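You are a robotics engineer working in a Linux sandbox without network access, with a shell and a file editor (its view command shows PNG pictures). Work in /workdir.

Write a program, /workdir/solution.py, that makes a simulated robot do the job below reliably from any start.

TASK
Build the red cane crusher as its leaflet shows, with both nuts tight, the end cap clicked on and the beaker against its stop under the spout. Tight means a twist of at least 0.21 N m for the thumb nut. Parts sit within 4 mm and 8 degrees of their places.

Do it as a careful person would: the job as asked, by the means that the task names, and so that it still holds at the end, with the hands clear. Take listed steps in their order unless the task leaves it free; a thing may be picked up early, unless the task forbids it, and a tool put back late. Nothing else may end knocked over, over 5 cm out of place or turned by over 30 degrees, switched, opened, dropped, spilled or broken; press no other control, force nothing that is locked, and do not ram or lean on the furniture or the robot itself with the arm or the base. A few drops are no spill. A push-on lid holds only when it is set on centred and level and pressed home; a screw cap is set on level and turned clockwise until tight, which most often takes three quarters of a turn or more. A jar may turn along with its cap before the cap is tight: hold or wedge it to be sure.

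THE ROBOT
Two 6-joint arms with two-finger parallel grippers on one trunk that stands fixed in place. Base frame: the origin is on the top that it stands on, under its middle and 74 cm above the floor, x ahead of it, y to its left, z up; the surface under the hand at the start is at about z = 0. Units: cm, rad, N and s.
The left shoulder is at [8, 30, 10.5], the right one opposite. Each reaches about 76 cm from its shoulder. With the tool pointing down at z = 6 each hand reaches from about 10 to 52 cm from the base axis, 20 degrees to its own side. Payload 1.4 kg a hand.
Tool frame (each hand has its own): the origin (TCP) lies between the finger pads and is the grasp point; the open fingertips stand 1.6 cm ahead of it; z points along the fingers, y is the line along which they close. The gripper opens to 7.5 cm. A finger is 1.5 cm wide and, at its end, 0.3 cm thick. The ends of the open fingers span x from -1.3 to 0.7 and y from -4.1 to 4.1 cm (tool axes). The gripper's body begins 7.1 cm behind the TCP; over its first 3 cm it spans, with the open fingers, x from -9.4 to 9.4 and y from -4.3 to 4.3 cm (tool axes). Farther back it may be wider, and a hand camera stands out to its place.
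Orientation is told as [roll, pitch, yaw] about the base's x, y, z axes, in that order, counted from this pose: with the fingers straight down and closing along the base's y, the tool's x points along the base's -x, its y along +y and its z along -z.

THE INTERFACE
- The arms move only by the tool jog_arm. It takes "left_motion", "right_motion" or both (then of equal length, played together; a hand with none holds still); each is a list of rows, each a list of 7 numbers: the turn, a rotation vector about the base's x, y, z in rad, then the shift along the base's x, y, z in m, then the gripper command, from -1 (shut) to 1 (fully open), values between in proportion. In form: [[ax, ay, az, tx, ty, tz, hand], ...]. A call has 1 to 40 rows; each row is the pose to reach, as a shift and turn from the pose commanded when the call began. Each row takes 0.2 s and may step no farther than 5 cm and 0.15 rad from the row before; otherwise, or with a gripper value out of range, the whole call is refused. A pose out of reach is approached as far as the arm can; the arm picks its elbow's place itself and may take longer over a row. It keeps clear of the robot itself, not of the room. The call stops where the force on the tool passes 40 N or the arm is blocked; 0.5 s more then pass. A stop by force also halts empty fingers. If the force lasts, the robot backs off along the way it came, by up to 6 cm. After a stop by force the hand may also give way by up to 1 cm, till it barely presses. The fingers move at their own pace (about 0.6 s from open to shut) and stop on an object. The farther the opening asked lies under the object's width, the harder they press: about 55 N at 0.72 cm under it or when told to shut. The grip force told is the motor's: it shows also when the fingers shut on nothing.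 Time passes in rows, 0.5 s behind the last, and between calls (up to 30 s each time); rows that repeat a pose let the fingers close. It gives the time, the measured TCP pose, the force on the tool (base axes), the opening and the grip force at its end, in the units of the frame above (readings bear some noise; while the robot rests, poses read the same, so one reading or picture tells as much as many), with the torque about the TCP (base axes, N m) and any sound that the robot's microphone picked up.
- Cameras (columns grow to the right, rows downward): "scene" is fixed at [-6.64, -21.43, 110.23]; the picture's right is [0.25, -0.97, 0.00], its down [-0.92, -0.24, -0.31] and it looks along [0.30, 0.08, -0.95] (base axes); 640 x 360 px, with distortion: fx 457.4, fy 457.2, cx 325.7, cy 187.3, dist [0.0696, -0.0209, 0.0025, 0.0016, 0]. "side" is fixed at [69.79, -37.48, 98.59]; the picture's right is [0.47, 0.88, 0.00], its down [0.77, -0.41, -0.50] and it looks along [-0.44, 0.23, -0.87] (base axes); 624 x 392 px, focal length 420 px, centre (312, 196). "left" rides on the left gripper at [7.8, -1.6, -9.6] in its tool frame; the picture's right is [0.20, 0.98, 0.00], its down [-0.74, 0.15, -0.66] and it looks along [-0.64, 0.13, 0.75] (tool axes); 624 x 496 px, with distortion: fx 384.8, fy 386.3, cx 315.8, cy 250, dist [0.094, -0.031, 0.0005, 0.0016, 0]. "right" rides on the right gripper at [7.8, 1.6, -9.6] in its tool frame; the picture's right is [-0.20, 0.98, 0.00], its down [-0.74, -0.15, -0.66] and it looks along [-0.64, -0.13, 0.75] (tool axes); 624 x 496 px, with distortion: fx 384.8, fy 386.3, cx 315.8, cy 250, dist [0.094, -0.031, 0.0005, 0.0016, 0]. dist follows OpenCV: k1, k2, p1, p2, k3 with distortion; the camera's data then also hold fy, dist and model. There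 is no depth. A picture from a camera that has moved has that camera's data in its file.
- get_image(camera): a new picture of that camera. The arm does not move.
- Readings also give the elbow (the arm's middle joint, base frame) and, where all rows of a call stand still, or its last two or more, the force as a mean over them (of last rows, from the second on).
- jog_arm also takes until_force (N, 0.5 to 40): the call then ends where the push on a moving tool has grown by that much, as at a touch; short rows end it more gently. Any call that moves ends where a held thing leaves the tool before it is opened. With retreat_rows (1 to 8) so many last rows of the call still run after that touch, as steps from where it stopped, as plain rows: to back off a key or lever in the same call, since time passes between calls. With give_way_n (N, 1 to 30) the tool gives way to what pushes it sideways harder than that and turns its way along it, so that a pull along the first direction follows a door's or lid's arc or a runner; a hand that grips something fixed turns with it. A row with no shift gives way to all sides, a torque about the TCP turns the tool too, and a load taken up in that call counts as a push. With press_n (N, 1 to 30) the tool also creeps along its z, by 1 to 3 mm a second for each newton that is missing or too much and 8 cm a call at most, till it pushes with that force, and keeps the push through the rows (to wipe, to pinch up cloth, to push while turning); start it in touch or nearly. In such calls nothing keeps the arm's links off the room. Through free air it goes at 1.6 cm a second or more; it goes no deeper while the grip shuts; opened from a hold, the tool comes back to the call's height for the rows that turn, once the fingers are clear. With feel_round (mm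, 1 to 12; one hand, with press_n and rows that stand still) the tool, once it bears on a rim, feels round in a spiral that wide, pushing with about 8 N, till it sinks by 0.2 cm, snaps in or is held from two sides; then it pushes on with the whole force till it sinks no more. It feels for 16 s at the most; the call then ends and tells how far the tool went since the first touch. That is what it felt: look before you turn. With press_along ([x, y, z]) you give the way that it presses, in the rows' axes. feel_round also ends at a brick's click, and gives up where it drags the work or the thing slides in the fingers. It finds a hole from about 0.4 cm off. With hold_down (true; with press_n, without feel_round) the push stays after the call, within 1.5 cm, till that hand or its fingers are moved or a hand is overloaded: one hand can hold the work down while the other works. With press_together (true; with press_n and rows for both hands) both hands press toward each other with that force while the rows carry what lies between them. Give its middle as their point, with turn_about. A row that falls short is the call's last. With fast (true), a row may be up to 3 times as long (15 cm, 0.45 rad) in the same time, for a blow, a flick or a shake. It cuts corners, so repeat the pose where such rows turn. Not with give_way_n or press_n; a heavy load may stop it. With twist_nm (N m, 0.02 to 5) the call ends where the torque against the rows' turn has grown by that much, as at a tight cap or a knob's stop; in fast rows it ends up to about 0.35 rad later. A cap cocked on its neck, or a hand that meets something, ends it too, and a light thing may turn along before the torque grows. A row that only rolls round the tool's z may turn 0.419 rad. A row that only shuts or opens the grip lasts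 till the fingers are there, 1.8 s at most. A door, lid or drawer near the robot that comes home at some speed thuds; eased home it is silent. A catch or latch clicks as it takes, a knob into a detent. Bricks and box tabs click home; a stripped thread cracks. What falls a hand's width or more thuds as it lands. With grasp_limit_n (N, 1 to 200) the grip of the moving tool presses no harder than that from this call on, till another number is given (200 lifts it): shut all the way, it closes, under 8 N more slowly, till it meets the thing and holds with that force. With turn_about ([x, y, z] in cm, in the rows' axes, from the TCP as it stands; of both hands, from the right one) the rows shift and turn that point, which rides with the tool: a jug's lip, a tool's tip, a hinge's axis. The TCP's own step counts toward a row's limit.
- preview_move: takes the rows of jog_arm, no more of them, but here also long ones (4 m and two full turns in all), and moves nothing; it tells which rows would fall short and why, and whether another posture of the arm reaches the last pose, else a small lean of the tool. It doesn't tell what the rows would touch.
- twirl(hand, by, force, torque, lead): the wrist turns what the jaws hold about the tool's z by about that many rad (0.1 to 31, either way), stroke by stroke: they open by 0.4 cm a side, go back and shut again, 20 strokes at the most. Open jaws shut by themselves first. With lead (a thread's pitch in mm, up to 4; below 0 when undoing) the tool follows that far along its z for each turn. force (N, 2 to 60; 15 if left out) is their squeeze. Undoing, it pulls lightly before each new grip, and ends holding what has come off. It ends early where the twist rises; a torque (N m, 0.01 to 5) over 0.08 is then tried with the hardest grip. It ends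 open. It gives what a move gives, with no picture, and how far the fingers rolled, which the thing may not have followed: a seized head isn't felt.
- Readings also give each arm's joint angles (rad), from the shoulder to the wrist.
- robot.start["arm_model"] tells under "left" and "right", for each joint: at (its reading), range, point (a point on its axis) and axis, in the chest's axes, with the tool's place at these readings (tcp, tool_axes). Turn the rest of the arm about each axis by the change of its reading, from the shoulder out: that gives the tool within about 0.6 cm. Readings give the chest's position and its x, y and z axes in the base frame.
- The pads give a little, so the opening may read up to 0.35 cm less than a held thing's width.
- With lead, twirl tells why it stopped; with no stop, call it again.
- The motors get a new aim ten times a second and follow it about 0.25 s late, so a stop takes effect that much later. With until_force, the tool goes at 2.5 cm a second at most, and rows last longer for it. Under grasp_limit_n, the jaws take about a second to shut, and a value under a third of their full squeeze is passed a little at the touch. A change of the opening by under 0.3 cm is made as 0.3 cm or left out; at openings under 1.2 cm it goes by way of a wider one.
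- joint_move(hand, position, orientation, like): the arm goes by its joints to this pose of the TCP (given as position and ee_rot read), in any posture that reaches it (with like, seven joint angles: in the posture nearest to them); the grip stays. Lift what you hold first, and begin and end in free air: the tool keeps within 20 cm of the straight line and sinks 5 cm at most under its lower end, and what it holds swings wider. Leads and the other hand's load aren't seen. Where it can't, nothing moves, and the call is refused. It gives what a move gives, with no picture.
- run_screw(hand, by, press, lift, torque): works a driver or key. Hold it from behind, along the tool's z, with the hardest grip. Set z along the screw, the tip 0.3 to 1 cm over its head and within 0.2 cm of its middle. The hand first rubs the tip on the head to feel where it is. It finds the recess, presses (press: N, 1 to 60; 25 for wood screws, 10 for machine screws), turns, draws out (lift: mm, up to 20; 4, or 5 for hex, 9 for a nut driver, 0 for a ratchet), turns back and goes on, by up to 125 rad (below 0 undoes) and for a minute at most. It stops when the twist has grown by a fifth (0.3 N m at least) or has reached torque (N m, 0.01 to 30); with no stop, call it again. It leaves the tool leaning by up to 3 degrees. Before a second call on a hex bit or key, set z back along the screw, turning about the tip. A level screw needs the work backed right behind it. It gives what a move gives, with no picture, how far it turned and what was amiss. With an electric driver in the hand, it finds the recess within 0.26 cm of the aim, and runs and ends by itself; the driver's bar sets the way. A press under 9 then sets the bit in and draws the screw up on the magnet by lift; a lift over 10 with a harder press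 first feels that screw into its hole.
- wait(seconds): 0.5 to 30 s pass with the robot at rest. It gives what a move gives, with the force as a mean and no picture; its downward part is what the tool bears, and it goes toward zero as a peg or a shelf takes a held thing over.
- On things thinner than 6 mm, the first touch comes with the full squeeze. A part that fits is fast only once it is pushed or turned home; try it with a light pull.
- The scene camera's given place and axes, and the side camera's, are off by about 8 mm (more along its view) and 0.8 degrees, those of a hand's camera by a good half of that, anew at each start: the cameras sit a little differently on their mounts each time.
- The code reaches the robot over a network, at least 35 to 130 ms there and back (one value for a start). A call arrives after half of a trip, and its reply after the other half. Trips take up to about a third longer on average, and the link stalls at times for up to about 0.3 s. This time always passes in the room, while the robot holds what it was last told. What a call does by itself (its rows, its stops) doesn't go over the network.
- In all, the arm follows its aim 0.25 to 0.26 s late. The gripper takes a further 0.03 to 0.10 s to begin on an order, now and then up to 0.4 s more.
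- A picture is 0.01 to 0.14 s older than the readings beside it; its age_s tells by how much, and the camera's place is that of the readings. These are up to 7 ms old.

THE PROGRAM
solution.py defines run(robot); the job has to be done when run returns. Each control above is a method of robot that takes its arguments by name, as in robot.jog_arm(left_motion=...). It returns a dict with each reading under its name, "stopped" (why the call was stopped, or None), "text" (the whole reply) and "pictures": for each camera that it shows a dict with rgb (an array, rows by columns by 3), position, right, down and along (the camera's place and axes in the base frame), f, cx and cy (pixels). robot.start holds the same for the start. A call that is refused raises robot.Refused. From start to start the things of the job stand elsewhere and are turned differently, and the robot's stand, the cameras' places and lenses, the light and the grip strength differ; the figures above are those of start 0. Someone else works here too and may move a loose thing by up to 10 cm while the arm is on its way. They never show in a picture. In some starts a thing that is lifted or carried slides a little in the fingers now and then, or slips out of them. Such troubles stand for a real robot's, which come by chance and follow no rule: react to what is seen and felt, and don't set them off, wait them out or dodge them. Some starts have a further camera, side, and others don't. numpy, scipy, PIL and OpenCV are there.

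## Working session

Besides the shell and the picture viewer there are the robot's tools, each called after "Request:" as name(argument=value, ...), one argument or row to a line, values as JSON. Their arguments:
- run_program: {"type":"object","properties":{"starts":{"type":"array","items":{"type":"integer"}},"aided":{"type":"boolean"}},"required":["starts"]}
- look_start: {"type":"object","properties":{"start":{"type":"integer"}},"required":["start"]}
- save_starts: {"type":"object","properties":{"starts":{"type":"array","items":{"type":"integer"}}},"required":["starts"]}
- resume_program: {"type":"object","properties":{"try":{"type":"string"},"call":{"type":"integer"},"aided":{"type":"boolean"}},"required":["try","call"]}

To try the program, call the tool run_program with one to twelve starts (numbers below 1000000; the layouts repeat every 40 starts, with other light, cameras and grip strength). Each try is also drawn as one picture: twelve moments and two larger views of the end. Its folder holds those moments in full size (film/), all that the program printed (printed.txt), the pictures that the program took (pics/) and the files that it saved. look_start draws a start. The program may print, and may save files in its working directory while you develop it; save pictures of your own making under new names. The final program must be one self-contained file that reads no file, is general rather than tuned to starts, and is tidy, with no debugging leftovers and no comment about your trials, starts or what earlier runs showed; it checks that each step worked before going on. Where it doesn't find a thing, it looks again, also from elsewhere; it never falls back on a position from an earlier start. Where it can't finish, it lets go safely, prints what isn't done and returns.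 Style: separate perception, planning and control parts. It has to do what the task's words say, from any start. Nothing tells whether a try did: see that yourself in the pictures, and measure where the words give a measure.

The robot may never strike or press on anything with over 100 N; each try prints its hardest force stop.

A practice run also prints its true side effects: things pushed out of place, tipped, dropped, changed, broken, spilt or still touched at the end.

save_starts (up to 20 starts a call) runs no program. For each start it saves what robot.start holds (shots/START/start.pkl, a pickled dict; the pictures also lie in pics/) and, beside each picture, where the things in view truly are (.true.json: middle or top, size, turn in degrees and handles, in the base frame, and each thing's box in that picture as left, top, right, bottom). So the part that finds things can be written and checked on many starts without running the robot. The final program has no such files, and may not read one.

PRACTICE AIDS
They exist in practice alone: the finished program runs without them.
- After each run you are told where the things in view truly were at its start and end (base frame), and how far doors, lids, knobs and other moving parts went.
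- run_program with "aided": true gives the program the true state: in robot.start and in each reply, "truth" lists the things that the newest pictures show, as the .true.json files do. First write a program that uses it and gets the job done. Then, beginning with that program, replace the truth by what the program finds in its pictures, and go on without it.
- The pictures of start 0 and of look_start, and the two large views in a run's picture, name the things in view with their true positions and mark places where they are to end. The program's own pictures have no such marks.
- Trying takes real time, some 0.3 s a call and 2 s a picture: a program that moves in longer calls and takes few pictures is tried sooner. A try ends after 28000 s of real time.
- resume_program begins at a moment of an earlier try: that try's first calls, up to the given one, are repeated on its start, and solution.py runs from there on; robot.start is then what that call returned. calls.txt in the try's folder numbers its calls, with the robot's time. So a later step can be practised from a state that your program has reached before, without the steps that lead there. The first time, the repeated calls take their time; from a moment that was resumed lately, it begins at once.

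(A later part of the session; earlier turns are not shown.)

```bash
cd /workdir; cat src/e_calib.py; cat src/f_find.py
```

```text
# ======================================================================================================================
# Perception: calibrating the arms by the pictures of their cameras
# ======================================================================================================================

def find_features(picture):
    """Slopes and descriptors of the picture's keypoints that do not lie on the robot."""
    grey = cv2.cvtColor(picture.rgb, cv2.COLOR_RGB2GRAY)
    keys, marks = cv2.SIFT_create(1300, contrastThreshold=0.015).detectAndCompute(grey, picture.clear_of_robot())
    if len(keys) < 10:
        return np.zeros((0, 2)), np.zeros((0, 128), np.float32)
    return picture.slopes(np.array([key.pt for key in keys]) - 0.25), np.sqrt(marks / marks.sum(1, keepdims=True))


def find_tracks(pictures):
    """Sightings of points that three pictures or more share: picture numbers, point numbers and slopes."""
    features = [find_features(picture) for picture in pictures]
    first = np.cumsum([0] + [len(slopes) for slopes, _ in features])
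    sights = [picture.frame.world()[:3, 2] for picture in pictures]
    links = [np.zeros((0, 2), int)]
    for a, b in itertools.combinations(range(len(pictures)), 2):
        if sights[a] @ sights[b] < 0.5 or min(len(features[a][0]), len(features[b][0])) < 15:
            continue
        apart = 2 - 2 * features[a][1] @ features[b][1].T
        mine, theirs = np.arange(len(apart)), apart.argmin(1)
        least, mutual = apart[mine, theirs], apart.argmin(0)[theirs] == mine
        apart[mine, theirs] = 4
        pairs = np.c_[mine, theirs][mutual & (least < 0.6 * apart.min(1))]
        if len(pairs) >= 15:
            _, kept = cv2.findEssentialMat(features[a][0][pairs[:, 0]], features[b][0][pairs[:, 1]], np.eye(3),
                                           cv2.USAC_MAGSAC, 0.999, 0.002)
            if kept is not None and kept.sum() >= 15:
                links.append(pairs[kept[:, 0] > 0] + first[[a, b]])
    links = np.concatenate(links)
    _, track = connected_components(sparse.coo_matrix((np.ones(len(links)), links.T), (first[-1],) * 2), False)
    view = np.repeat(np.arange(len(pictures)), np.diff(first))
    views_of = np.bincount(np.unique(np.c_[track, view], axis=0)[:, 0])
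    kept = ((np.bincount(track) == views_of) & (views_of >= 3))[track]
    return view[kept], np.unique(track[kept], return_inverse=True)[1], np.concatenate([f[0] for f in features])[kept]


def summed(index, values, count):
    """The sums of the values that share an index."""
    pick = sparse.csr_matrix((np.ones(len(index)), (index, np.arange(len(index)))), (count, len(index)))
    return (pick @ values.reshape(len(index), -1)).reshape((count,) + values.shape[1:])


class Calibration:
    """Fits the arms' values, each picture's small stray from them and the points seen, all to the pictures."""
    STRAY = np.r_[[0.12 * DEG] * 3, [0.05] * 3]

    def __init__(self, arms, pictures):
        self.arms, self.pictures = arms, pictures
        self.view, self.point, self.slopes = find_tracks(pictures)
        if len(self.view) < 500:
            raise Trouble("too few features to calibrate the arms by")
        self.count = self.point.max() + 1
        self.strays = np.zeros((len(pictures), 6))
        self._place_cameras()
        for k in range(26):
            if k in (0, 4, 8, 14):
                self._triangulate()
            self._improve(max(0.5, 25 * 0.8 ** k))

    def anchor(self, shape, at):
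        """Ties the fit to a shape that stands level on the table, roughly in a pose. Returns its true pose."""
        frame = Frame(at, doubt([0.02 * DEG, 0.02 * DEG, 0.2], [3, 3, 0.01]))
        reaches = (20, 10, 5, 3, 3, 3, 3, 3, 3, 2.5, 2.5, 2, 2, 1.6)
        for before, reach in zip((np.inf, *reaches), reaches):
            if before > 3:
                outlines = sorted((Outline(picture, shape, frame) for picture in self.pictures), key=lambda o: -o.share)
                outlines = [outline for hand in HANDS for outline in [o for o in outlines if o.picture.hand == hand][:6]]
            self._improve(0.5, [outline for outline in outlines if outline.share > 0.2], {frame: at}, reach)
        return frame.at

    def _place_cameras(self):
        modelled = [self.arms[picture.hand].camera(picture.read) for picture in self.pictures]
        self.cameras = nudged(np.array([camera for camera, _ in modelled]), self.strays)
        self.chain = np.c_[np.concatenate([np.kron(np.eye(2)[HANDS.index(picture.hand)], rates)
                                           for picture, (_, rates) in zip(self.pictures, modelled)]),
                           np.eye(self.strays.size)]
        for picture, camera in zip(self.pictures, self.cameras):
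            picture.frame.at = camera

    def _triangulate(self):
        cameras = self.cameras[self.view]
        rays = unit((cameras[:, :3, :3] @ np.c_[self.slopes, np.ones(len(self.view))][..., None])[..., 0])
        across = np.eye(3) - 0.997 * rays[:, :, None] * rays[:, None]
        aims = across @ (cameras[:, :3, 3] + 60 * rays)[..., None]
        self.points = np.linalg.solve(*(summed(self.point, a, self.count) for a in (across, aims)))[..., 0]

    def _from_points(self, width):
        """The normal equations of the cameras' steps, and how the points follow such steps."""
        views, axes = len(self.cameras), self.cameras[self.view, :3, :3]
        offsets = self.points[self.point] - self.cameras[self.view, :3, 3]
        local = (offsets[:, None] @ axes)[:, 0]
        depth = np.maximum(local[:, 2:], 3)
        miss = self.slopes - local[:, :2] / depth
        spread = 1 + dot(miss, miss) / (2 * width) ** 2
        weight = ((local[:, 2] > 3) / width ** 2 / spread ** 2)[:, None, None]
        by_point = np.concatenate([np.broadcast_to(np.eye(2), (len(miss), 2, 2)), (miss - self.slopes)[..., None]], 2)
        by_point = by_point / depth[..., None] @ np.swapaxes(axes, 1, 2)
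        by_camera = np.concatenate([by_point @ skew(offsets), -by_point], 2)
        point_t, camera_t = (weight * np.swapaxes(a, 1, 2) for a in (by_point, by_camera))
        firm = summed(self.point, point_t @ by_point, self.count)
        self.sure = (np.linalg.eigvalsh(firm)[:, 0] > 0.3 ** -2) & (np.bincount(self.point, spread < 2) >= 3)
        self.support = np.bincount(self.view, spread < 2, views)
        firm += np.eye(3) * (30 / (norm(self.points - (25, 0, 25)) + 20) ** 2)[:, None, None]
        pull = summed(self.point, point_t @ miss[..., None], self.count).ravel()
        loose = sparse.bsr_matrix((np.linalg.inv(firm), np.arange(self.count), np.arange(self.count + 1))).tocsr()
        ties = sparse.bsr_matrix((camera_t @ by_point, self.point, np.searchsorted(self.view, np.arange(views + 1))),
                                 (6 * views, 3 * self.count)).tocsr()
        matrix = (sparse.block_diag(summed(self.view, camera_t @ by_camera, views)) - ties @ loose @ ties.T).toarray()
        vector = summed(self.view, camera_t @ miss[..., None], views).ravel() - ties @ (loose @ pull)
        return matrix, vector, lambda step: (loose @ (pull - ties.T @ step)).reshape(-1, 3)

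    def _improve(self, width, outlines=(), priors=None, reach=2.0):
        matrix, vector, follow = self._from_points(width / self.pictures[0].focal[0])
        marks, arms = list(priors or ()), [self.arms[hand] for hand in HANDS]
        matrix, vector = np.pad(matrix, (0, 6 * len(marks))), np.pad(vector, (0, 6 * len(marks)))
        if outlines:
            rates, weights, misses = edge_terms(outlines, [p.frame for p in self.pictures] + marks, reach)
            trusted = rates.T * (3 * weights / (1 + (misses / (0.5 * reach)) ** 2) ** 1.5)
            matrix, vector = matrix + trusted @ rates, vector + trusted @ misses
        chain = block_diag(self.chain, np.eye(6 * len(marks)))
        spreads = np.r_[Arm.SPREAD, Arm.SPREAD, np.hypot(self.STRAY, 0.5 * self.strays).ravel()]
        stiffness = block_diag(np.diag(spreads ** -2.0), *[np.linalg.inv(mark.cov) for mark in marks])
        back = np.concatenate([m.EXPECTED - m.values for m in arms] + [-self.strays.ravel()]
                              + [step_between(mark.at, priors[mark]) for mark in marks])
        step = np.linalg.solve(chain.T @ matrix @ chain + stiffness, chain.T @ vector + stiffness @ back)
        size, ends = len(Arm.EXPECTED), self.chain.shape[1]
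        for k, arm in enumerate(arms):
            arm.values += step[k * size:(k + 1) * size]
        for mark, move in zip(marks, step[ends:].reshape(-1, 6)):
            mark.at = nudged(mark.at, move)
        self.strays += step[2 * size:ends].reshape(-1, 6)
        self.points += follow(self.chain @ step[:ends])
        self._place_cameras()


# ======================================================================================================================
# Perception: finding things on the table
# ======================================================================================================================

TINTS = ("red", "brass", "grey", "black", "odd", "pale", "busy")


def ramp(values, low, high):
    return np.clip((values - low) / (high - low), 0, 1)


def disc(radius):
    return cv2.getStructuringElement(cv2.MORPH_ELLIPSE, (2 * int(round(radius)) + 1,) * 2)


class Chart:
    """A grid over a part of the table."""

    def __init__(self, low, high, pitch):
        self.low, self.pitch = np.array(low, float), pitch
        axes = [np.arange(a, b, pitch) for a, b in zip(low, high)]
        self.places = lattice(*axes).reshape(len(axes[0]), -1, 2)

    def points(self, z):
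        return np.dstack([self.places, np.full(self.places.shape[:2], z)])

    def read(self, values, points):
        cells = (np.reshape(points, (-1, np.shape(points)[-1]))[:, :2] - self.low) / self.pitch
        return ndimage.map_coordinates(values, cells.T, order=1, mode="nearest").reshape(np.shape(points)[:-1])

    def peaks(self, values, least, apart):
        """Places and values of the peaks, the highest first."""
        top = (values >= cv2.dilate(values, disc(apart / self.pitch))) & (values > least)
        order = np.argsort(-values[top])
        return list(zip(self.places[top][order], values[top][order]))


def wood_hues(pictures):
    """For each hand, the warmth and the reddishness of the table's wood in its pictures."""
    points, found = Chart((10, -50), (44, 60), 1.5).points(0.5).reshape(-1, 3), {}
    for picture in pictures:
        pixels = picture.project(points[picture.shows(points)])[0]
        if len(pixels):
            found.setdefault(picture.hand, []).append(sample(picture.hues(), pixels[None])[0, :, :2])
    return tuple(tuple(np.median(np.concatenate(found.get(hand) or found[OTHER[hand]]), 0)) for hand in HANDS)


@functools.lru_cache(14)
def tints_of(picture, wood):
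    """How much (0 to 255) each pixel has of each of the tints, and last whether it is clear of the robot."""
    warmth, red, light = cv2.split(picture.hues() - np.float32([*wood[HANDS.index(picture.hand)], 0]))
    small = np.clip(cv2.resize(light, None, fx=0.25, fy=0.25) * 45, 0, 255).astype(np.uint8)
    shade = cv2.resize(cv2.medianBlur(small, 31), tuple(picture.size)) / np.float32(45) - light
    busy = cv2.blur(np.abs(light - cv2.blur(light, (9, 9))), (15, 15))
    tints = [ramp(red, 0.17, 0.32), ramp(-red, 0.07, 0.22), ramp(-warmth, 0.17, 0.33),
             ramp(shade, 0.1, 0.45) * ramp(-warmth, 0.05, 0.22), ramp(cv2.magnitude(warmth, 1.5 * red), 0.18, 0.3),
             ramp(-warmth, -0.12, 0.18), ramp(busy, 0.03, 0.07), np.ones_like(red)]
    clear = picture.clear_of_robot()
    return np.array([(tint * clear).astype(np.uint8) for tint in tints])


def cover(kind, wood, at, picture, reach=0, step=2):
    """For each shift in a picture, by how much a part's silhouette takes in more of its tint than the ring round it
    does, weighed like an edge of the ring's length."""
    hulls = [picture.project(carry(at, corners))[0] / step for corners in kind.hulls]
    low = np.concatenate(hulls).min(0) - 8 / step
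    size = np.minimum(np.concatenate(hulls).max(0) + 8 / step - low, 400).astype(int) + 1
    inside = np.zeros(size[::-1], np.uint8)
    for pixels in hulls:
        cv2.fillConvexPoly(inside, cv2.convexHull(np.int32(8 * (pixels - low))), 1, shift=3)
    ring = cv2.dilate(inside, disc(6 / step)) - cv2.dilate(inside, disc(1 / step))
    *tints, clear = (cv2.warpAffine(tints_of(picture, wood)[k], np.c_[np.eye(2) / step, reach - low], size + 2 * reach)
                     for k in [TINTS.index(tint) for tint in kind.tints[:2]] + [-1])
    (own, area), (near, rim) = ([cv2.matchTemplate(layer, zone, cv2.TM_CCORR) / 255 for layer in (np.max(tints, 0), clear)]
                                for zone in (inside, ring))
    return (own / (area + 5) - near / (rim + 5)) * rim * np.float32(step ** 2 / 25)


def overview(pictures, wood, chart, levels, screens=()):
    """The mean tints that the pictures show at the chart's points on each level, and how well these are seen."""
    points = np.array([chart.points(z) for z in levels])
    sums = np.zeros(points.shape[:-1] + (len(TINTS) + 1,), np.float32)
    for picture in pictures:
        rays = points - picture.eye()
        near = dot(unit(rays), picture.frame.world()[:3, 2]) > 0.65
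        pixels, rays = picture.project(points[near])[0], rays[near]
        weights = np.all((pixels > 2) & (pixels < picture.size - 3), -1) * np.minimum(1, 34 / norm(rays)) ** 2.5
        weights *= ramp(-unit(rays)[:, 2], 0.2, 0.6)
        weights[weights > 0] *= unhidden(points[near][weights > 0], picture.eye(), screens)
        columns, rows = np.clip(np.round(pixels).astype(int), 0, picture.size - 1).T
        sums[near] += tints_of(picture, wood)[:, rows, columns].T * (weights[:, None] / 255)
    return dict(zip(TINTS, np.moveaxis(sums[..., :-1] / (sums[..., -1:] + 0.03), -1, 0))), sums[..., -1]


def find_rectangle(chart, values, half, angles, xs, ys, band=2.0):
    """The best fit, and its pose, of a rectangle whose values are higher than those round it, with its middle within
    the given spans."""
    count = int((np.hypot(*half) + band) / chart.pitch)
    offsets, best = lattice(*[np.arange(-count, count + 1) * chart.pitch] * 2), (-1.0, None)
    allowed = np.all((chart.places > (xs[0], ys[0])) & (chart.places < (xs[1], ys[1])), -1)
    for angle in angles:
        beyond = (np.abs(offsets @ rot_about(Z, angle)[:2, :2]) - half).max(1).reshape(2 * count + 1, -1)
        inside, rim = (beyond < 0) & (beyond > -2 * band), (beyond > 0) & (beyond < band)
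        kernel = (inside / inside.sum() - rim / rim.sum()).astype(np.float32)
        fit = cv2.filter2D(values, -1, kernel, borderType=cv2.BORDER_REPLICATE)[allowed]
        if fit.max() > best[0]:
            best = fit.max(), pose((*chart.places[allowed][fit.argmax()], 0)) @ spin(angle)
    return best


def find_tray(pictures):
    """The pose of the base's red tray on the table, roughly and but for half a turn."""
< truncated lines 252-253 >
... chart, [8.3])
    redness = (tints["red"][0] - 0.3) * ramp(seen[0], 0, 0.3)
    fit, at = find_rectangle(chart, redness, (10.5, 4.5), np.arange(0, 180, 3) * DEG, (10, 46), (-32, 42), 2.5)
    if fit < 0.15:
        raise Trouble("the crusher's base is not to be seen")
    return at


def find_base(pictures):
    """The base's pose, as far as roughly calibrated pictures tell it."""
    tray = find_tray(pictures)

    def turned(angle):
        return Frame(tray @ spin(angle) @ pose((0, -3.2, 0)), doubt(DEG, 1.0))

    def fit(frame):
        found = [Outline(picture, BASE.shape, frame).scores(20) for picture in best]
        return sum(scores.max() for scores, _ in found) / (1 + sum(weight for _, weight in found))

    best = sorted(pictures, key=lambda picture: -Outline(picture, BASE.shape, turned(0)).share)[:6]
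    angle = max(np.add.outer((0, 180), np.arange(-8, 9, 2)).ravel() * DEG, key=lambda a: fit(turned(a)))
    frame = max((turned(angle + more * DEG) for more in (-1, 0, 1)), key=fit)
    if fit(frame) < 0.25:
        raise Trouble("the crusher's base is not to be seen")
    return frame.at


@dataclass(eq=False)
class Part:
    kind: Kind
    frame: Frame
    seat: Seat = None

    def solids(self):
        return [solid.moved(self.frame.world()) for solid in self.kind.shape.rough]

    def screens(self):
        """Its solids that surely hide what lies behind them."""
        at = self.frame.world()
        return [solid.moved(at) for solid in self.kind.shape.fine if solid.half.max() > 0.5 and solid.half.min() > 0.2]

    def middle(self):
        return carry(self.frame.world(), self.kind.shape.middle)


@dataclass(eq=False)
class Scene:
    """What stands on the table. `boards` and `stands` hold shapes with their frames."""
    base: Part
    wood: tuple
    boards: list = field(default_factory=list)
    stands: list = field(default_factory=list)
    clutter: list = field(default_factory=list)
    parts: list = field(default_factory=list)

    def fixtures(self):
        return self.clutter + [s.moved(frame.at) for shape, frame in self.boards + self.stands for s in shape.rough]

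    def solids(self, without=()):
        return self.fixtures() + [s for part in [self.base] + self.parts if part not in without for s in part.solids()]

    def screens(self, without=()):
        """The solids that surely hide what lies behind them."""
        return ([s.moved(frame.at) for shape, frame in self.stands for s in shape.rough[:1] + shape.rough[2:]]
                + [s for part in [self.base] + self.parts if part not in without for s in part.screens()])

    def fitted(self, seat):
        return next((part for part in self.parts if part.seat is seat), None)

    def missing(self):
        return [kind for kind, count in COUNTS.items() if sum(part.kind is kind for part in self.parts) < count]

    def floors(self, below):
        """The boxes, lower than a height, on whose tops parts may lie."""
        boxes = [solid.moved(frame.at) for shape, frame in self.boards for solid in shape.rough if not solid.round]
        boxes += [shape.rough[1].moved(frame.at) for shape, frame in self.stands] + self.base.solids()[:3:2]
        boxes += [part.solids()[0] for part in self.parts if part.kind is PLATE]
        return [box for box in boxes if box.at[2, 3] + box.half[2] < below]

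    def ground(self, points, below=2.5):
        """The heights of the surfaces under points."""
        heights = np.zeros(np.shape(points)[:-1])
        for box in self.floors(below):
            over = np.all(np.abs(carry(inverse(box.at), points)[..., :2]) < box.half[:2], -1)
            heights = np.maximum(heights, over * (box.at[2, 3] + box.half[2]))
        return heights

    def levels(self, point, within, below=2.5):
        """The heights of the surfaces near a point."""
        around = heading(np.arange(24) * np.pi / 12) * np.linspace(0, within, 5)[:, None, None]
        return np.unique(self.ground(point + around.reshape(-1, 3), below).round(2))


def grounded(scene, kind, at):
    """A part's pose, set on the level under it if it nearly stands there."""
    if abs(at[2, 2]) > np.cos(4.5 * DEG):
        at = turn_about(carry(at, kind.shape.middle), rot_onto(at[:3, 2], np.sign(at[2, 2]) * Z)) @ at
    corners = carry(at, kind.corners)
    lowest = corners[corners[:, 2] < corners[:, 2].min() + 0.05].mean(0)
    gap = min(corners[:, 2].min() - scene.levels(lowest, 6.0 if kind is PLATE else 1.5, lowest[2] + 0.5), key=abs)
    return shifted(at, -gap * Z) if abs(gap) < 0.35 else at


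def best_views(pictures, point, size, count, screens):
    """The pictures that show a place best."""
    probes = point + size * np.r_[np.eye(3)[:2], -np.eye(3)[:2], [0 * Z]]

    def merit(picture):
        seen = picture.shows(probes)
        seen[seen] = unhidden(probes[seen], picture.eye(), screens)
        return seen.mean() ** 2 / norm(picture.eye() - point) * min(1.0, 0.3 + unit(picture.eye() - point)[2])

    merits = {picture: merit(picture) for picture in pictures if picture.faces(point, size)}
    return [picture for picture in sorted(merits, key=merits.get, reverse=True) if merits[picture] > 0.003][:count]


def find_fixtures(scene, pictures):
    """Adds the two boards, the three leaflet stands and other large things to the scene."""
    y = scene.base.frame.at[1, 3]
    chart, screens = Chart((-6, y - 85), (72, y + 95), 0.5), scene.screens()
    tints, seen = overview(pictures, scene.wood, chart, [0.0, BOARD_TOP], screens)

    def placed(shape, starts, span):
        views = best_views(pictures, carry(starts[0], shape.middle), 12, 10, ())
        shifts = lattice(*[np.arange(-half, half + 0.1, 0.15) for half in span], [0])
        at = max((seek(shape, start @ spin(turn), views[:6], shifts, screens) for start in starts
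                  for turn in np.arange(-3, 3.1) * DEG), key=lambda found: found[0])[1]
        at = max((seek(shape, at @ spin(turn), views, shifts[norm(shifts) < 1], screens)
                  for turn in np.arange(-1, 1.1, 0.5) * DEG), key=lambda found: found[0])[1]
        return refine(shape, at, views, screens, doubt([1e-4, 1e-4, 0.03], [1, 1, 0.01]), (3, 3, 3, 2.5, 2))[1:]

    pale = np.minimum(tints["pale"][1], 0.6) * (1 - tints["red"][1]) + 0.5 * tints["red"][1]
    for side, shape in BOARDS.items():
        ys = sorted((y + 20 * side, y + 44 * side))
        at = find_rectangle(chart, pale, (14, 14), np.arange(-21, 22, 1.5) * DEG, (16, 38), ys)[1]
        fit, frame = placed(shape, [at], (1, 1))
        if fit > 0.3:
            scene.boards.append((shape, frame))
    odd, grey = (cv2.morphologyEx(tints[tint][0], cv2.MORPH_OPEN, disc(1.5 / chart.pitch)) for tint in ("odd", "grey"))
    wall = np.maximum.accumulate(grey * (chart.places[..., 0] > 42), 0)
    for turn, middle, inner in ((0, y + 9, y + 9), (np.pi, y + 56, y + 48), (np.pi, y - 38, y - 32)):
        at = find_rectangle(chart, wall, (4, 11), np.arange(-12, 13) * DEG, (46, 60), (inner - 1, inner + 1), 1.5)[1]
        at = at @ pose((-4, middle - inner, 0))
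        starts = [at @ pose((17.2 if turn else 0, along, 0)) @ spin(turn) for along in (0, -4, 4)]
        fit, frame = placed(STAND, starts, (1.5, 2.2))
        scene.stands.append((STAND, frame))
        if fit < 0.3:
            scene.clutter.append(block((-0.5, 18), (-27, 27), (0, 27)).moved(at))
    known = scene.solids() + TRUNK
    far = (np.abs(chart.places[..., 1] - y) > 50) & (seen[0] > 0.1)
    far &= np.min([solid.distance(chart.points(0.1)) for solid in known], 0) > 2
    large = cv2.morphologyEx(np.uint8((odd > 0.6) & far & (chart.places[..., 0] < 44)), cv2.MORPH_OPEN, disc(8))
    for outline in cv2.findContours(large, cv2.RETR_EXTERNAL, cv2.CHAIN_APPROX_SIMPLE)[0]:
        centre, size, angle = cv2.minAreaRect(np.float32(outline[:, 0, ::-1] * chart.pitch + chart.low))
        at = pose((*centre, 0)) @ spin(angle * DEG)
        scene.clutter += [Solid(at, np.r_[np.array(size) / 2 + rim, top], False) for rim, top in ((0, 9), (3, 1.5))]


def guesses(scene, kind, spot, upright):
    """Poses in which a kind may lie at a spot, each with the shifts over which to seek it."""
    below = spot[2] + 0.3 if kind.shape.size < 3 else 2.5
    for tilt in kind.rests:
        flat = tilt % 180 == 0
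        if upright == (flat and kind.fold != 1):
            axes = rot_about(X, tilt * DEG)
            extent = norm(((kind.corners - kind.shape.middle) @ axes.T)[:, :2]).max()
            span = 1.0 if extent < 1.8 else 1.6 if extent < 3.9 else 4.5
            steps = np.arange(-span, span + 0.01, 0.1 if span < 1.5 else 0.16)
            shifts = lattice(steps, steps, [0] if upright else scene.levels(spot, extent, below))
            if upright:
                shifts[:, 2] = scene.ground(spot + shifts, below)
            level = shifts[:, 2].mean()
            count = 1 if upright else int(9 * extent ** 0.85 * (1 if flat else min(1, abs(tilt) / 60)))
            for angle, own in lattice(np.arange(count) * 2 * np.pi / count, np.arange(3 if kind.fold > 1 else 1)):
                turned = rot_about(Z, angle) @ axes @ rot_about(Z, own * 10 * DEG)
                yield tilt, kind.resting(turned, spot, level), shifts - level * Z


def polish(shape, at, pictures, screens, bonus):
    """A better pose near a rough one, sought by turning the shape about one axis after the other."""
    shifts, step = lattice(*[np.arange(-0.6, 0.61, 0.1)] * 3), min(0.7 / shape.size, 0.2)
    for axis, turns in ((Z, (-1, 0, 1)), (None, (-2, -1, 0, 1, 2)), (Z, (-0.5, 0, 0.5))):
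        axis = unit(np.cross(Z, at[:3, 2] + 0.01 * X)) if axis is None else axis
        turned = [turn_about(carry(at, shape.middle), rot(axis * turn * step)) @ at for turn in turns]
        at = max((seek(shape, each, pictures, shifts, screens, bonus) for each in turned), key=lambda f: f[0])[1]
    return at


@dataclass
class Match:
    """A part that may lie somewhere: the evidence for it, and how well it agrees with the pictures."""
    evidence: float = -np.inf
    fit: float = 0.0
    part: Part = None


def identify(scene, pictures, spot, kinds, upright):
    """The best match of the kinds, upright or else, with what lies at a spot."""
    screens, best = [solid for solid in scene.screens() if solid.distance(spot) < 22], Match()
    views = best_views(pictures, spot, 2.0, 5, screens)
    bonuses = {kind: functools.partial(cover, kind, scene.wood) for kind in kinds}
    tried = [(*seek(kind.shape, at, views[:3 if kind.shape.size < 3 else 2], shifts, screens, bonuses[kind]), kind, tilt)
             for kind in kinds if len(views) > 1 for tilt, at, shifts in guesses(scene, kind, spot, upright)]
    chosen = []
    for _, at, kind, tilt in sorted(tried, key=lambda entry: -entry[0]):
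        if len(chosen) < (3 if upright else 5) and chosen.count((kind, tilt)) < 2:
            chosen.append((kind, tilt))
            if not upright:
                at = polish(kind.shape, at, views[:3], screens, bonuses[kind])
            cov = doubt(3 * DEG, [0.4, 0.4, 0.1]) if upright else doubt(6 * DEG, 0.4)
            weight, fit, frame = refine(kind.shape, at, views, screens, cov, (3, 3, 2.5, 2))
            tinted = sum(bonuses[kind](frame.at, picture, 1).max() for picture in views)
            evidence = (fit - 0.4) * weight + 0.7 * tinted
            if evidence > best.evidence:
                best = Match(evidence, fit + 0.7 * tinted / (weight + 20), Part(kind, frame))
    return best


def spots_in(scene, pictures, low, high, on_crusher=False):
    """Places that have a part's tint, the clearest first, as (tint, point); and the places that are seen badly."""
    chart, spots = Chart(low, high, 0.4), []
    levels = np.array((0.9, 2.3, 3.6, 6.0, 8.8) + (17.9,) * on_crusher)
    tints, seen = overview(pictures, scene.wood, chart, levels, scene.screens(scene.parts))
    tints["tall"] = np.maximum(tints["grey"], tints["black"])[2:5].prod(0, keepdims=True).repeat(len(levels), 0) ** 0.4
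    solids = [s for s in scene.solids(scene.parts) + TRUNK[:-1] if s.at[2, 3] + s.half[2] > 2.3]
    walls = [(inverse(frame.at), abs(yaw_of(frame.at)) < 1) for _, frame in scene.stands]

    def open_at(points, under):
        free = np.min([solid.distance(points) for solid in solids], 0) > 0.6
        for wall, facing in walls:
            local = carry(wall, points)
            free &= (np.abs(local[..., 1]) > 22) | (local[..., 0] < 0 if facing else local[..., 0] > 18 - under)
        return free

    def standing_out(values, blur):
        return np.subtract(*(share * cv2.GaussianBlur(values, (0, 0), width / chart.pitch)
                             for share, width in ((1, blur), (0.7, 4 * blur))))

    searches = [("brass", (0, 1), 0.1, 0.5), ("black", (0, 1), 0.15, 0.7), ("red", (1,), 0.25, 2.0),
                ("tall", (3,), 0.2, 0.6), ("grey", (1, 2), 0.18, 0.9), ("busy", (2,), 0.2, 1.0)]
    searches += [(tint, (k,), 0.25, 0.5) for tint in ("brass", "black") for k in (4, 5)] * on_crusher
    for tint, picked, least, blur in searches:
        maps = np.array([standing_out(tints[tint][k] * ramp(seen[k], 0, 0.8), blur) for k in picked])
        for place, value in chart.peaks(maps.max(0), least, 3 * blur):
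            point = np.r_[place, levels[picked[np.argmax([chart.read(values, place) for values in maps])]]]
            if open_at(point, 0 if tint == "grey" else 11) and point[2] - scene.ground(point, point[2]) < 6.1:
                if tint == "red":
                    zone = [(middle - 8, middle + 8) for middle in place]
                    point[:2] = find_rectangle(chart, maps[0], (10, 3), np.arange(0, 180, 10) * DEG, *zone)[1][:2, 3]
                by_foot = tint != "brass" and min(solid.distance(point * [1, 1, 0]) for solid in FOOT_PLATES) < 2
                spots.append((value * (0.5 if tint == "busy" else 1) * (0.3 if by_foot else 1), tint, point))
    dim = chart.points(2.3)[::5, ::5][seen[1, ::5, ::5] < 1.0]
    return [spot[1:] for spot in sorted(spots, key=lambda spot: -spot[0])], dim[open_at(dim, 6)]


def kinds_at(scene, tint, spot):
    """The missing kinds that may lie at a spot which no known part takes up."""
    if any(solid.distance(spot) < 0.9 for part in scene.parts for solid in part.solids()):
        return []
    return [kind for kind in scene.missing() if tint in kind.tints]


def accept(scene, match, fit, evidence):
    """Adds a match's part to the scene if it is good enough and has room there."""
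    part = match.part
    if (match.fit > fit and match.evidence > evidence and part.kind in scene.missing()
            and all(solid.distance(part.middle()) > 0.5 for other in scene.parts for solid in other.solids())):
        part.frame = Frame(grounded(scene, part.kind, part.frame.at), doubt(3 * DEG, 0.2))
        scene.parts.append(part)
        log("ok", part.kind.name, part.middle(), round(match.evidence), match.fit, round(np.arccos(0.999999 * part.frame.at[2, 2]) / DEG))
        return True
    return False
```

```bash
cd /workdir; cat src/h_path.py src/h_plan.py
```

```text
# ======================================================================================================================
# Planning
# ======================================================================================================================

class Space:
    """What one arm, with the balls that ride on its tool, has to keep clear of."""

    def __init__(self, arm, riding, solids, other_arm=(np.full((1, 3), 999.0), np.ones(1)), floor=0.0):
        self.arm, self.riding, self.other_arm, self.floor = arm, riding, other_arm, floor
        solids = list(solids) + TRUNK
        self.at, self.half = np.array([s.at for s in solids]), np.array([s.half for s in solids])
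        self.round = np.array([s.round for s in solids])
        self.is_trunk = np.arange(len(solids)) >= len(solids) - len(TRUNK)
        cells = np.unique(np.floor(riding[:, :3] / 7 + 0.5), axis=0, return_inverse=True)[1].ravel()
        ends = len(riding) + np.cumsum([0] + [len(LINK_BALLS[link]) for link in (3, 2, 1)])
        self.groups = [np.flatnonzero(cells == k) for k in range(cells.max() + 1)]
        self.groups += [np.arange(a, b) for a, b in zip(ends, ends[1:])]

    def _distances(self, points, which):
        p = np.abs((points - self.at[which, None, :3, 3]) @ self.at[which, :3, :3])
        is_round = self.round[which, None]
        d = np.stack([np.where(is_round, np.hypot(p[..., 0], p[..., 1]), p[..., 0]),
                      np.where(is_round, -99, p[..., 1]), p[..., 2]], -1) - self.half[which, None]
        return norm(np.maximum(d, 0)) + np.minimum(d.max(-1), 0)

    def clearance(self, q, enough=4.0, slope=0.0):
        """The least gap in each posture, told up to `enough`. The robot's own parts count as larger than they are.
        With a slope, gaps count the less the farther from the fingertips they lie."""
        q = np.atleast_2d(q)
        gap = np.full(len(q), -9.0)
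        valid = self.arm.room(q) > 0
        if valid.any():
            gap[valid] = np.concatenate([self._gaps(part, enough, slope)
                                         for part in np.array_split(q[valid], valid.sum() // 300 + 1)])
        return gap

    def _gaps(self, q, enough, slope):
        points, radii = self.arm.balls(q, self.riding)
        far = np.r_[norm(self.riding[:, :3]), np.full(len(radii) - len(self.riding), 30.0)]
        radii = radii + slope * np.maximum(far - 2.5, 0)
        wrist, upper = self.groups[-3], self.groups[-1]
        hand = np.arange(wrist[-1] + 1)
        gap = np.minimum(enough, (points[:, hand, 2] - radii[hand]).min(1) - self.floor)
        for group in self.groups:
            middles = points[:, group].mean(1)
            reach = (norm(points[0, group] - middles[0]) + radii[group]).max()
            pad = 1.2 * (self.is_trunk & self.round)
            near = self._distances(middles, slice(None)) - pad[:, None] < reach + gap
            which, posture = np.nonzero(near & ~(self.is_trunk & (group is upper))[:, None])
            found = self._distances(points[posture[:, None], group], which) - radii[group]
            np.minimum.at(gap, posture, found.min(1) - pad[which])
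        large = np.flatnonzero(radii > 0.6)
        for mine, (others, sizes), pad in ((large[large <= wrist[-1]], (points[:, upper], radii[upper]), 1.0),
                                           (large, self.other_arm, 2.8)):
            apart = (dot(points[:, mine], points[:, mine])[..., None] + dot(others, others)[..., None, :]
                     - 2 * points[:, mine] @ np.swapaxes(others, -1, -2))
            gap = np.minimum(gap, (np.sqrt(np.maximum(apart, 0)) - radii[mine, None] - sizes).min((1, 2)) - pad)
        ahead = dot(points[:, wrist].mean(1) - self.arm.foot()[:3, 3], heading(-self.arm.side * q[:, 0]))
        return np.where(ahead > 11.5, gap, -9.0)

    def line_is_free(self, a, b, margin):
        sweep = np.abs(b - a) @ [50, 45, 40, 24, 17, 13]
        share = np.linspace(0, 1, int(sweep / 2.5) + 2)[:, None]
        return all(self.clearance(a + (b - a) * part, margin + 0.1).min() >= margin
                   for part in (share[len(share) // 8::4], share) if len(part))

    def way_out(self, q, wanted, rng):
        """Postures that lead from a tight place to one with a `wanted` gap, in short moves that come no nearer."""
        way, gap = [q], self.clearance(q)[0]
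        while gap < wanted and len(way) < 5:
            tool = self.arm.tool(way[-1])
            plain = unit([Z, Z - tool[:3, 2], -tool[:3, 2]])
            shifts = unit(np.r_[plain, plain, plain[rng.integers(3, size=54)] + rng.normal(0, 0.7, (54, 3))])
            shifts *= np.r_[[2.0] * 3, [4.5] * 3, rng.uniform(1, 5, 54)][:, None]
            turns = rng.normal(0, 0.07, (60, 3)) * (np.arange(60) >= 25)[:, None]
            ends = self.arm.joints_for(nudged(tool, np.c_[turns, shifts]))
            ends = ends[self.arm.room(ends) > 0.02]
            along = way[-1] + (ends - way[-1]) * np.array([0.1, 0.3, 0.5, 0.75, 1])[:, None, None]
            gaps = self.clearance(along.reshape(-1, 6), wanted + 0.3).reshape(5, -1)
            merit = gaps.mean(0) + gaps[-1] - travel_between(ends, way[-1])
            usable = np.flatnonzero((gaps.min(0) > gap - 0.03) & (gaps[-1] > gap + 0.1))
            if not len(usable):
                break
            best = usable[merit[usable].argmax()]
            way, gap = way + [ends[best]], gaps[-1, best]
        return way

    def path(self, start, goal, rng):
        """Postures from start to goal between which the joints may go straight."""
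        ends = self.clearance(np.array([start, goal])).min()
        for margin in (2.2, 1.3, 0.6):
            least = min(margin, ends - 0.1)
            if least < margin and margin > 1.5 and ends > 1.4:
                continue
            if self.line_is_free(start, goal, least):
                return [start, goal]
            way = self._grow(start, goal, least, rng)
            if way:
                return self._shorten(way, least, rng)
        raise Trouble(f"no free way for the {self.arm.hand} arm")

    def _grow(self, start, goal, margin, rng):
        weights = np.array([2.0, 2.0, 1.7, 1.0, 0.7, 0.4])
        trees = [([start], [-1]), ([goal], [-1])]
        for _ in range(12):
            samples = start + (goal - start) * rng.uniform(-0.1, 1.1, (40, 1)) + rng.normal(0, 0.3, (40, 6))
            samples[:, 1:4] -= rng.uniform(0, 1, (40, 1)) * [0.3, 0.45, 0.0]
            for sample in samples[self.clearance(samples) > margin + 0.5][:14]:
                joined = []
                for nodes, parents in trees:
                    for k in np.argsort(norm((np.array(nodes) - sample) * weights))[:2]:
                        if self.line_is_free(nodes[k], sample, margin):
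                            nodes.append(sample)
                            parents.append(k)
                            joined.append(len(nodes) - 1)
                            break
                if len(joined) == 2:
                    halves = [[], []]
                    for half, (nodes, parents), k in zip(halves, trees, joined):
                        while k >= 0:
                            half.append(nodes[k])
                            k = parents[k]
                    return halves[0][::-1] + halves[1][1:]
        return None

    def _shorten(self, way, margin, rng):
        k = 1
        while k < len(way) - 1:
            if self.line_is_free(way[k - 1], way[k + 1], margin):
                del way[k]
                continue
            middle = (way[k - 1] + way[k + 1]) / 2
            for share in (0.6, 0.3):
                tried = way[k] + share * (middle - way[k])
                if all(self.line_is_free(tried, way[k + d], margin) for d in (-1, 1)):
                    way[k] = tried
                    break
            k += 1
        return way


def travel_between(a, b):
    return norm((a - b) * [2.0, 2.0, 1.7, 1.0, 0.7, 0.5])


def view_postures(space, points, distances, rng, count):
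    """Free postures, drawn at random, in which the arm's camera looks at one of the points past the fingers."""
    arm, many = space.arm, 60 * count
    turns = rng.uniform([-np.pi, -1.5, -0.5], [np.pi, 0.8, 0.5], (many, 3))
    axes = rot_about(Z, turns[:, 0]) @ rot_about(Y, turns[:, 1]) @ rot_about(X, turns[:, 2]) @ TOOL_DOWN
    rays = unit(rng.uniform([-0.2, -0.36, 1], [0.2, -0.1, 1], (many, 3))) @ arm.mount()[:3, :3].T
    sights = rays * rng.uniform(*distances, (many, 1)) + arm.mount()[:3, 3]
    q = arm.joints_for(pose(points[rng.integers(len(points), size=many)] - (axes @ sights[..., None])[..., 0], axes))
    q = q[arm.room(q) > 0.07][:6 * count]
    return q[space.clearance(q) > 2.3][:count]


def imagined(space, lens, posture, other_arm):
    """The picture, but for its pixels, that an arm's camera would take in a posture."""
    arm = space.arm
    balls = tuple(np.concatenate(both) for both in zip(arm.balls(posture, space.riding), other_arm))
    return Picture(lens, arm.hand, posture, Frame(arm.tool(posture) @ arm.mount(), None), balls)


def plan_views(space, lens, points, count, distances, rng, screens=(), earlier=(), start=None, tries=60):
    """Postures from which the arm's camera sees the points well, each from another side than the views before it,
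    in the order in which to take them. `earlier` are pictures that were taken already."""
    q = view_postures(space, points, distances, rng, tries)

    def sighting(picture):
        rays = picture.eye() - points
        seen = picture.shows(points, 25, 0.4)
        seen[seen] = unhidden(points[seen], picture.eye(), screens)
        steep = np.clip(unit(rays)[:, 2] / 0.6, 0.15, 1)
        return seen * steep * np.minimum(1, 1.3 * distances[0] / norm(rays)) ** 1.5, unit(rays)

    if not len(q):
        return []
    quality, rays = (np.array(column) for column in zip(*[sighting(imagined(space, lens, posture, space.other_arm))
                                                         for posture in q]))
    known, chosen = np.zeros_like(quality), []
    taken = [sighting(picture) for picture in earlier]
    for _ in range(count):
        for good, ray in taken:
            known += good * (0.7 + 3 * np.exp((dot(rays, ray) - 1) / 0.08))
        merit = (quality / (1 + known) ** 1.5).mean(1)
        if start is not None:
            merit = merit / (1 + 0.12 * travel_between(q, chosen[-1] if chosen else start))
        if merit.max() <= 0:
            break
        chosen.append(q[merit.argmax()])
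        taken = [(quality[merit.argmax()], rays[merit.argmax()])]
    return chosen


def in_short_order(start, postures):
    ordered, left = [start], list(postures)
    while left:
        ordered.append(left.pop(int(np.argmin(travel_between(np.array(left), ordered[-1])))))
    return ordered[1:]


LEANS = np.arange(-180, 180, 7.5) * DEG
SLOPE = 0.04
LEG_EFFORT = 3.0
MOST_STRAIN = 0.07


@functools.cache
def holds_for(kind, grip):
    """The tool's poses in a part's frame for a grip, by lean and by turn about its axis, and which of them keep the
    rest of the hand off the part."""
    down = np.c_[np.sin(LEANS), 0 * LEANS, np.cos(LEANS)]
    contact = np.tile([np.interp(grip.depth, (0, 1), (-0.3, 0.15)), 0, grip.depth], (len(LEANS), 1))
    if grip.past:
        ahead = down * np.sign(down[:, 2:]) * (np.abs(down[:, 2:]) > 0.2)
        farthest = (([[0.75, 0, FINGER_TIP], [-0.35, 0, FINGER_TIP]] - contact[0]) @ ahead.T).max(0)
        contact += ahead * (farthest - np.where(down[:, 2] > 0, *grip.past))[:, None]
    leaning = pose(axes=rot_about(Y, -LEANS) @ TOOL_DOWN) @ pose(-contact)
    holds = pose(grip.point) @ spin(np.arange(grip.turns) * 2 * np.pi / grip.turns) @ leaning[:, None]
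    balls = np.r_[hand_balls("left", grip.width + 0.1), hand_balls("right", grip.width + 0.1)]
    points = carry(holds if kind.fold == 1 else holds[:, :1], balls[:, :3])
    gaps = np.min([solid.distance(points) for solid in kind.shape.rough], 0) - balls[:, 3]
    return holds, np.broadcast_to((gaps > np.where(balls[:, 2] < -6.6, 0.2, 0.0)).all(-1), holds.shape[:2])


def levelled(kind, at):
    """A round part's pose, turned about its axis so that its y is level."""
    return at if kind.fold == 1 else at @ spin(np.arctan2(at[2, 1], at[2, 0]))


def posture_efforts(space, tools, shifts):
    """How awkward it is to take tool poses, each at all the shifts; infinite where it cannot be done."""
    q = np.array([space.arm.joints_for(shifted(tools, shift)) for shift in shifts])
    room = space.arm.room(q).min(0)
    gaps = np.where(room > 0.04, 1.5, -9.0)
    for postures in q:
        gaps[gaps > 0] = np.minimum(gaps[gaps > 0], space.clearance(postures[gaps > 0], 1.5, SLOPE))
    stretch = norm((tools[:, :3, 3] - space.arm.foot()[:3, 3])[:, :2]) / 60
    blind = ramp(tools[:, 2, :3] @ space.arm.mount()[:3, 2], -0.45, 0.0)
    efforts = (0.08 / np.maximum(room, 0.01) + 0.7 * np.exp(-gaps / 0.4) + 0.6 * (1 + tools[:, 2, 2]) + 0.5 * stretch ** 2
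               + 1.5 * blind)
    return np.where(gaps > 0, efforts, np.inf)


def way_in(scene, seat):
    """The shifts from a seat at which its part is let go, is half way, and waits before the first gate."""
    out = scene.base.frame.at[:3, :3] @ seat.out
    return np.outer((seat.drop, (seat.drop + seat.gates[0]) / 2, seat.gates[0] + 0.8), out)


@dataclass
class Leg:
    """One move of a part by one hand: into its seat, or onto the table, where `rest` holds the poses in which it
    is let go and in which it then lies."""
    hand: str
    grip: Grip
    hold: np.ndarray
    rest: tuple = None


class Handling:
    """Plans how a part gets to its seat: by which hand and grip, and where it is set down and gripped anew."""

    def __init__(self, arms, scene, part):
        self.scene, self.part, self.kind = scene, part, part.kind
        self.solids = scene.solids([part])
        self.spaces = {(hand, grip): Space(arms[hand], hand_balls(hand, min(grip.width + 0.7, FULL_OPENING)), self.solids)
                       for hand in HANDS for grip in self.kind.grips}

    def strains(self, at):
        """For each hand and grip, the torque (N m) with which the part's weight turns it in each hold."""
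        levers = {grip: np.cross(carry(at, self.kind.centre) - carry(at, grip.point), Z) for grip in self.kind.grips}
        return {(hand, grip): 0.098 * self.kind.mass * np.abs((at @ holds_for(self.kind, grip)[0])[..., :3, 1] @ levers[grip])
                for hand, grip in self.spaces}

    def efforts(self, at, shifts):
        """For each hand and grip, the effort of each hold on the part in a pose, and when shifted from there."""
        found, strains = {}, self.strains(at)
        for (hand, grip), space in self.spaces.items():
            holds, possible = holds_for(self.kind, grip)
            tools = at @ holds
            ends = carry(tools, [[9, 0, -10.7], [-9.4, 0, -7]])[..., 2]
            possible = possible & (ends.min(-1) > 1) & (tools[..., 2, 2] < 0.2) & (np.abs(tools[..., 2, 1]) < 0.5)
            found[hand, grip] = np.where(possible, grip.effort / 2 + 15 * strains[hand, grip], np.inf)
            found[hand, grip][possible] += posture_efforts(space, tools[possible], shifts)
        return found

    def _merged(self, efforts):
        """Efforts in one row; a round part's holds that differ only by their turn count as one."""
        return np.concatenate([each.ravel() if self.kind.fold == 1 else each.min(1) for each in efforts.values()])

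    def first_leg(self, seat):
        start = levelled(self.kind, self.part.frame.world())
        taking = self.efforts(start, (0 * Z, 2.5 * Z))
        direct = self.efforts(self.scene.base.frame.at @ pose(seat.place), way_in(self.scene, seat))
        if self.kind is GEAR:
            direct = {key: ndimage.maximum_filter1d(each, 3, mode="wrap") for key, each in direct.items()}
        direct = self._merged(direct)
        take = self._merged(taking)
        if np.isinf(take).all() or np.isinf(direct).all():
            raise Trouble(f"no hand can take the {self.kind.name} " + ("there" if np.isinf(direct).all() else "up"))
        onward = direct + np.where(self._merged(self.strains(start)) > MOST_STRAIN, np.inf, 0)
        rests, via = [None], np.zeros(len(onward), int)
        if (take + onward).min() > take.min() + direct.min() + LEG_EFFORT + 1.5:
            rests, puts, takes = zip((None, onward + np.inf, onward + np.inf), *self._rests())
            puts, takes, later = np.array(puts), np.array(takes), direct
            for _ in range(3):
                by_rest = puts + (takes + later).min(1, keepdims=True) + LEG_EFFORT
                later = np.minimum(later, by_rest.min(0))
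            via = np.where(by_rest.min(0) < onward, by_rest.argmin(0), 0)
            onward = np.minimum(onward, by_rest.min(0))
        best = int(np.argmin(take + onward))
        if np.isinf(take[best] + onward[best]):
            raise Trouble(f"no way to bring the {self.kind.name} to its seat")
        log("plan", self.kind.name, round(take[best], 1), round(onward[best], 1))
        rest = rests[via[best]]
        for (hand, grip), efforts in taking.items():
            if best < (efforts.size if self.kind.fold == 1 else len(efforts)):
                index = np.unravel_index(best, efforts.shape) if self.kind.fold == 1 else (best, efforts[best].argmin())
                return Leg(hand, grip, inverse(self.part.frame.world()) @ start @ holds_for(self.kind, grip)[0][index], rest)
            best -= efforts.size if self.kind.fold == 1 else len(efforts)

    def _rests(self):
        """Poses in which the part may be let go on the table, with the efforts to do that and to take it up again."""
        tall, axis = standing(self.solids + TRUNK), X if self.kind.fold == 1 else Y
        for spot in free_spots(self.scene, tall, self.kind.shape.size if self.kind.fold == 1 else 2.5):
            for angle, (tilt, then) in itertools.product(np.arange(8) * np.pi / 4, self.kind.puts):
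                if tilt or not angle or self.kind.fold == 1:
                    let_go, lying = (self.kind.resting(rot_about(Z, angle) @ rot_about(axis, t * DEG), spot, spot[2] + 0.05)
                                     for t in (tilt, then))
                    if min(solid.distance(carry(let_go, self.kind.corners)).min() for solid in tall) < 1.5:
                        continue
                    put = self._merged(self.efforts(let_go, [0.1 * Z]))
                    take = put if tilt == then else self._merged(self.efforts(lying, [0.1 * Z]))
                    take = np.where(self._merged(self.strains(lying)) > MOST_STRAIN, np.inf, take)
                    yield (let_go, lying), put + 0.3 + 0.5 * (tilt != then) + 0.3 * (then != 0), take + 0.3


def standing(solids):
    """The solids that stand out above the boards."""
    return [solid for solid in solids if solid.at[2, 3] + solid.half @ np.abs(solid.at[2, :3]) > 1.5]


def free_spots(scene, tall, size, count=5):
    """Level places of a size on the table with room for a hand round them, well apart from each other."""
    y = scene.base.frame.at[1, 3]
    points = Chart((12, y - 50), (46, y + 52), 2.0).points(0.0).reshape(-1, 3)
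    room = np.min([solid.distance(points + z * Z) for solid in tall for z in (1.5, 7)], 0)
    near = np.array([norm(points[:, :2] - (6, 30 * side)) for side in (1, -1)])
    merit = np.minimum(room, 11) - 0.25 * np.abs(near - 36).min(0) - 0.1 * np.maximum(near.max(0) - 50, 0)
    spots = []
    for k in np.argsort(-merit):
        if len(spots) < count and room[k] > 3.5 and all(norm(points[k, :2] - spot[:2]) > 11 for spot in spots):
            levels = scene.levels(points[k], size + 0.7)
            if len(levels) == 1:
                spots.append(np.r_[points[k, :2], levels])
    return spots


def follows(kind, before, after, point):
    """The motion of a part from one pose to another, a round one's turn about its axis left out."""
    if kind.fold == 1:
        return after @ inverse(before)
    start = carry(before, point)
    return shifted(turn_about(start, rot_onto(before[:3, 2], after[:3, 2])), carry(after, point) - start)


def side_view(space, lens, worker, points, eye, screens, present, rng):
    """A posture from which an arm's camera sees points well, across the line of sight from another eye; or None."""
    middle = points.mean(0)
    q = np.r_[[present], view_postures(space, middle[None], (14, 42), rng, 150)]
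    merits = []
    for posture in q:
        picture = imagined(space, lens, posture, worker)
        near = points + 1.2 * unit(picture.eye() - points)
        seen = picture.shows(near, 50, 0.1)
        seen[seen] = unhidden(near[seen], picture.eye(), screens)
        ray = picture.eye() - middle
        across = norm(np.cross(unit(ray), unit(eye - middle))) * ramp(unit(ray)[2], -0.1, 0.3)
        merits.append(seen.mean() ** 2 * (0.2 + across) / max(norm(ray), 18))
    merits[0] *= 1.4 * (space.clearance(present)[0] > 1.5)
    log("side view", np.max(merits) * 18, int(np.argmax(merits)))
    return q[np.argmax(merits)] if max(merits) > 0.002 else None


def longest_stroke(space, at):
    """The tool's poses, in clockwise order, of the longest turn that an arm can give a nut; and its effort."""
    holds, possible = holds_for(NUT, NUT.grips[0])
    turns, best = spin(-np.arange(48) * np.pi / 24), (np.inf, None)
    for hold in holds[possible[:, 0] & (np.abs(LEANS) < 1.1), 0]:
        tools = at @ turns @ hold
        efforts = np.tile(posture_efforts(space, tools, [0 * Z, 0.4 * Z]), 2)
        for count in range(3, 18):
            sums = np.convolve(efforts, np.ones(count), "valid")[:48] / count + 25 / count
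            if sums.min() < best[0]:
                best = sums.min(), tools[(sums.argmin() + np.arange(count)) % 48]
    return best


def best_pose(arm, solids, in_tool, opening, poses, shifts):
    """The one of a held part's poses that the arm takes with the least effort, also when shifted from there."""
    space = Space(arm, hand_balls(arm.hand, min(opening + 0.6, FULL_OPENING)), solids)
    for short in (0.0, 0.15, 0.3):
        efforts = posture_efforts(space, poses @ inverse(in_tool), [shifts[0] + short * unit(shifts[-1]), *shifts[1:]])
        if np.isfinite(efforts).any():
            return poses[efforts.argmin()]
    raise Trouble(f"the {arm.hand} hand cannot bring the part there as it holds it")
```

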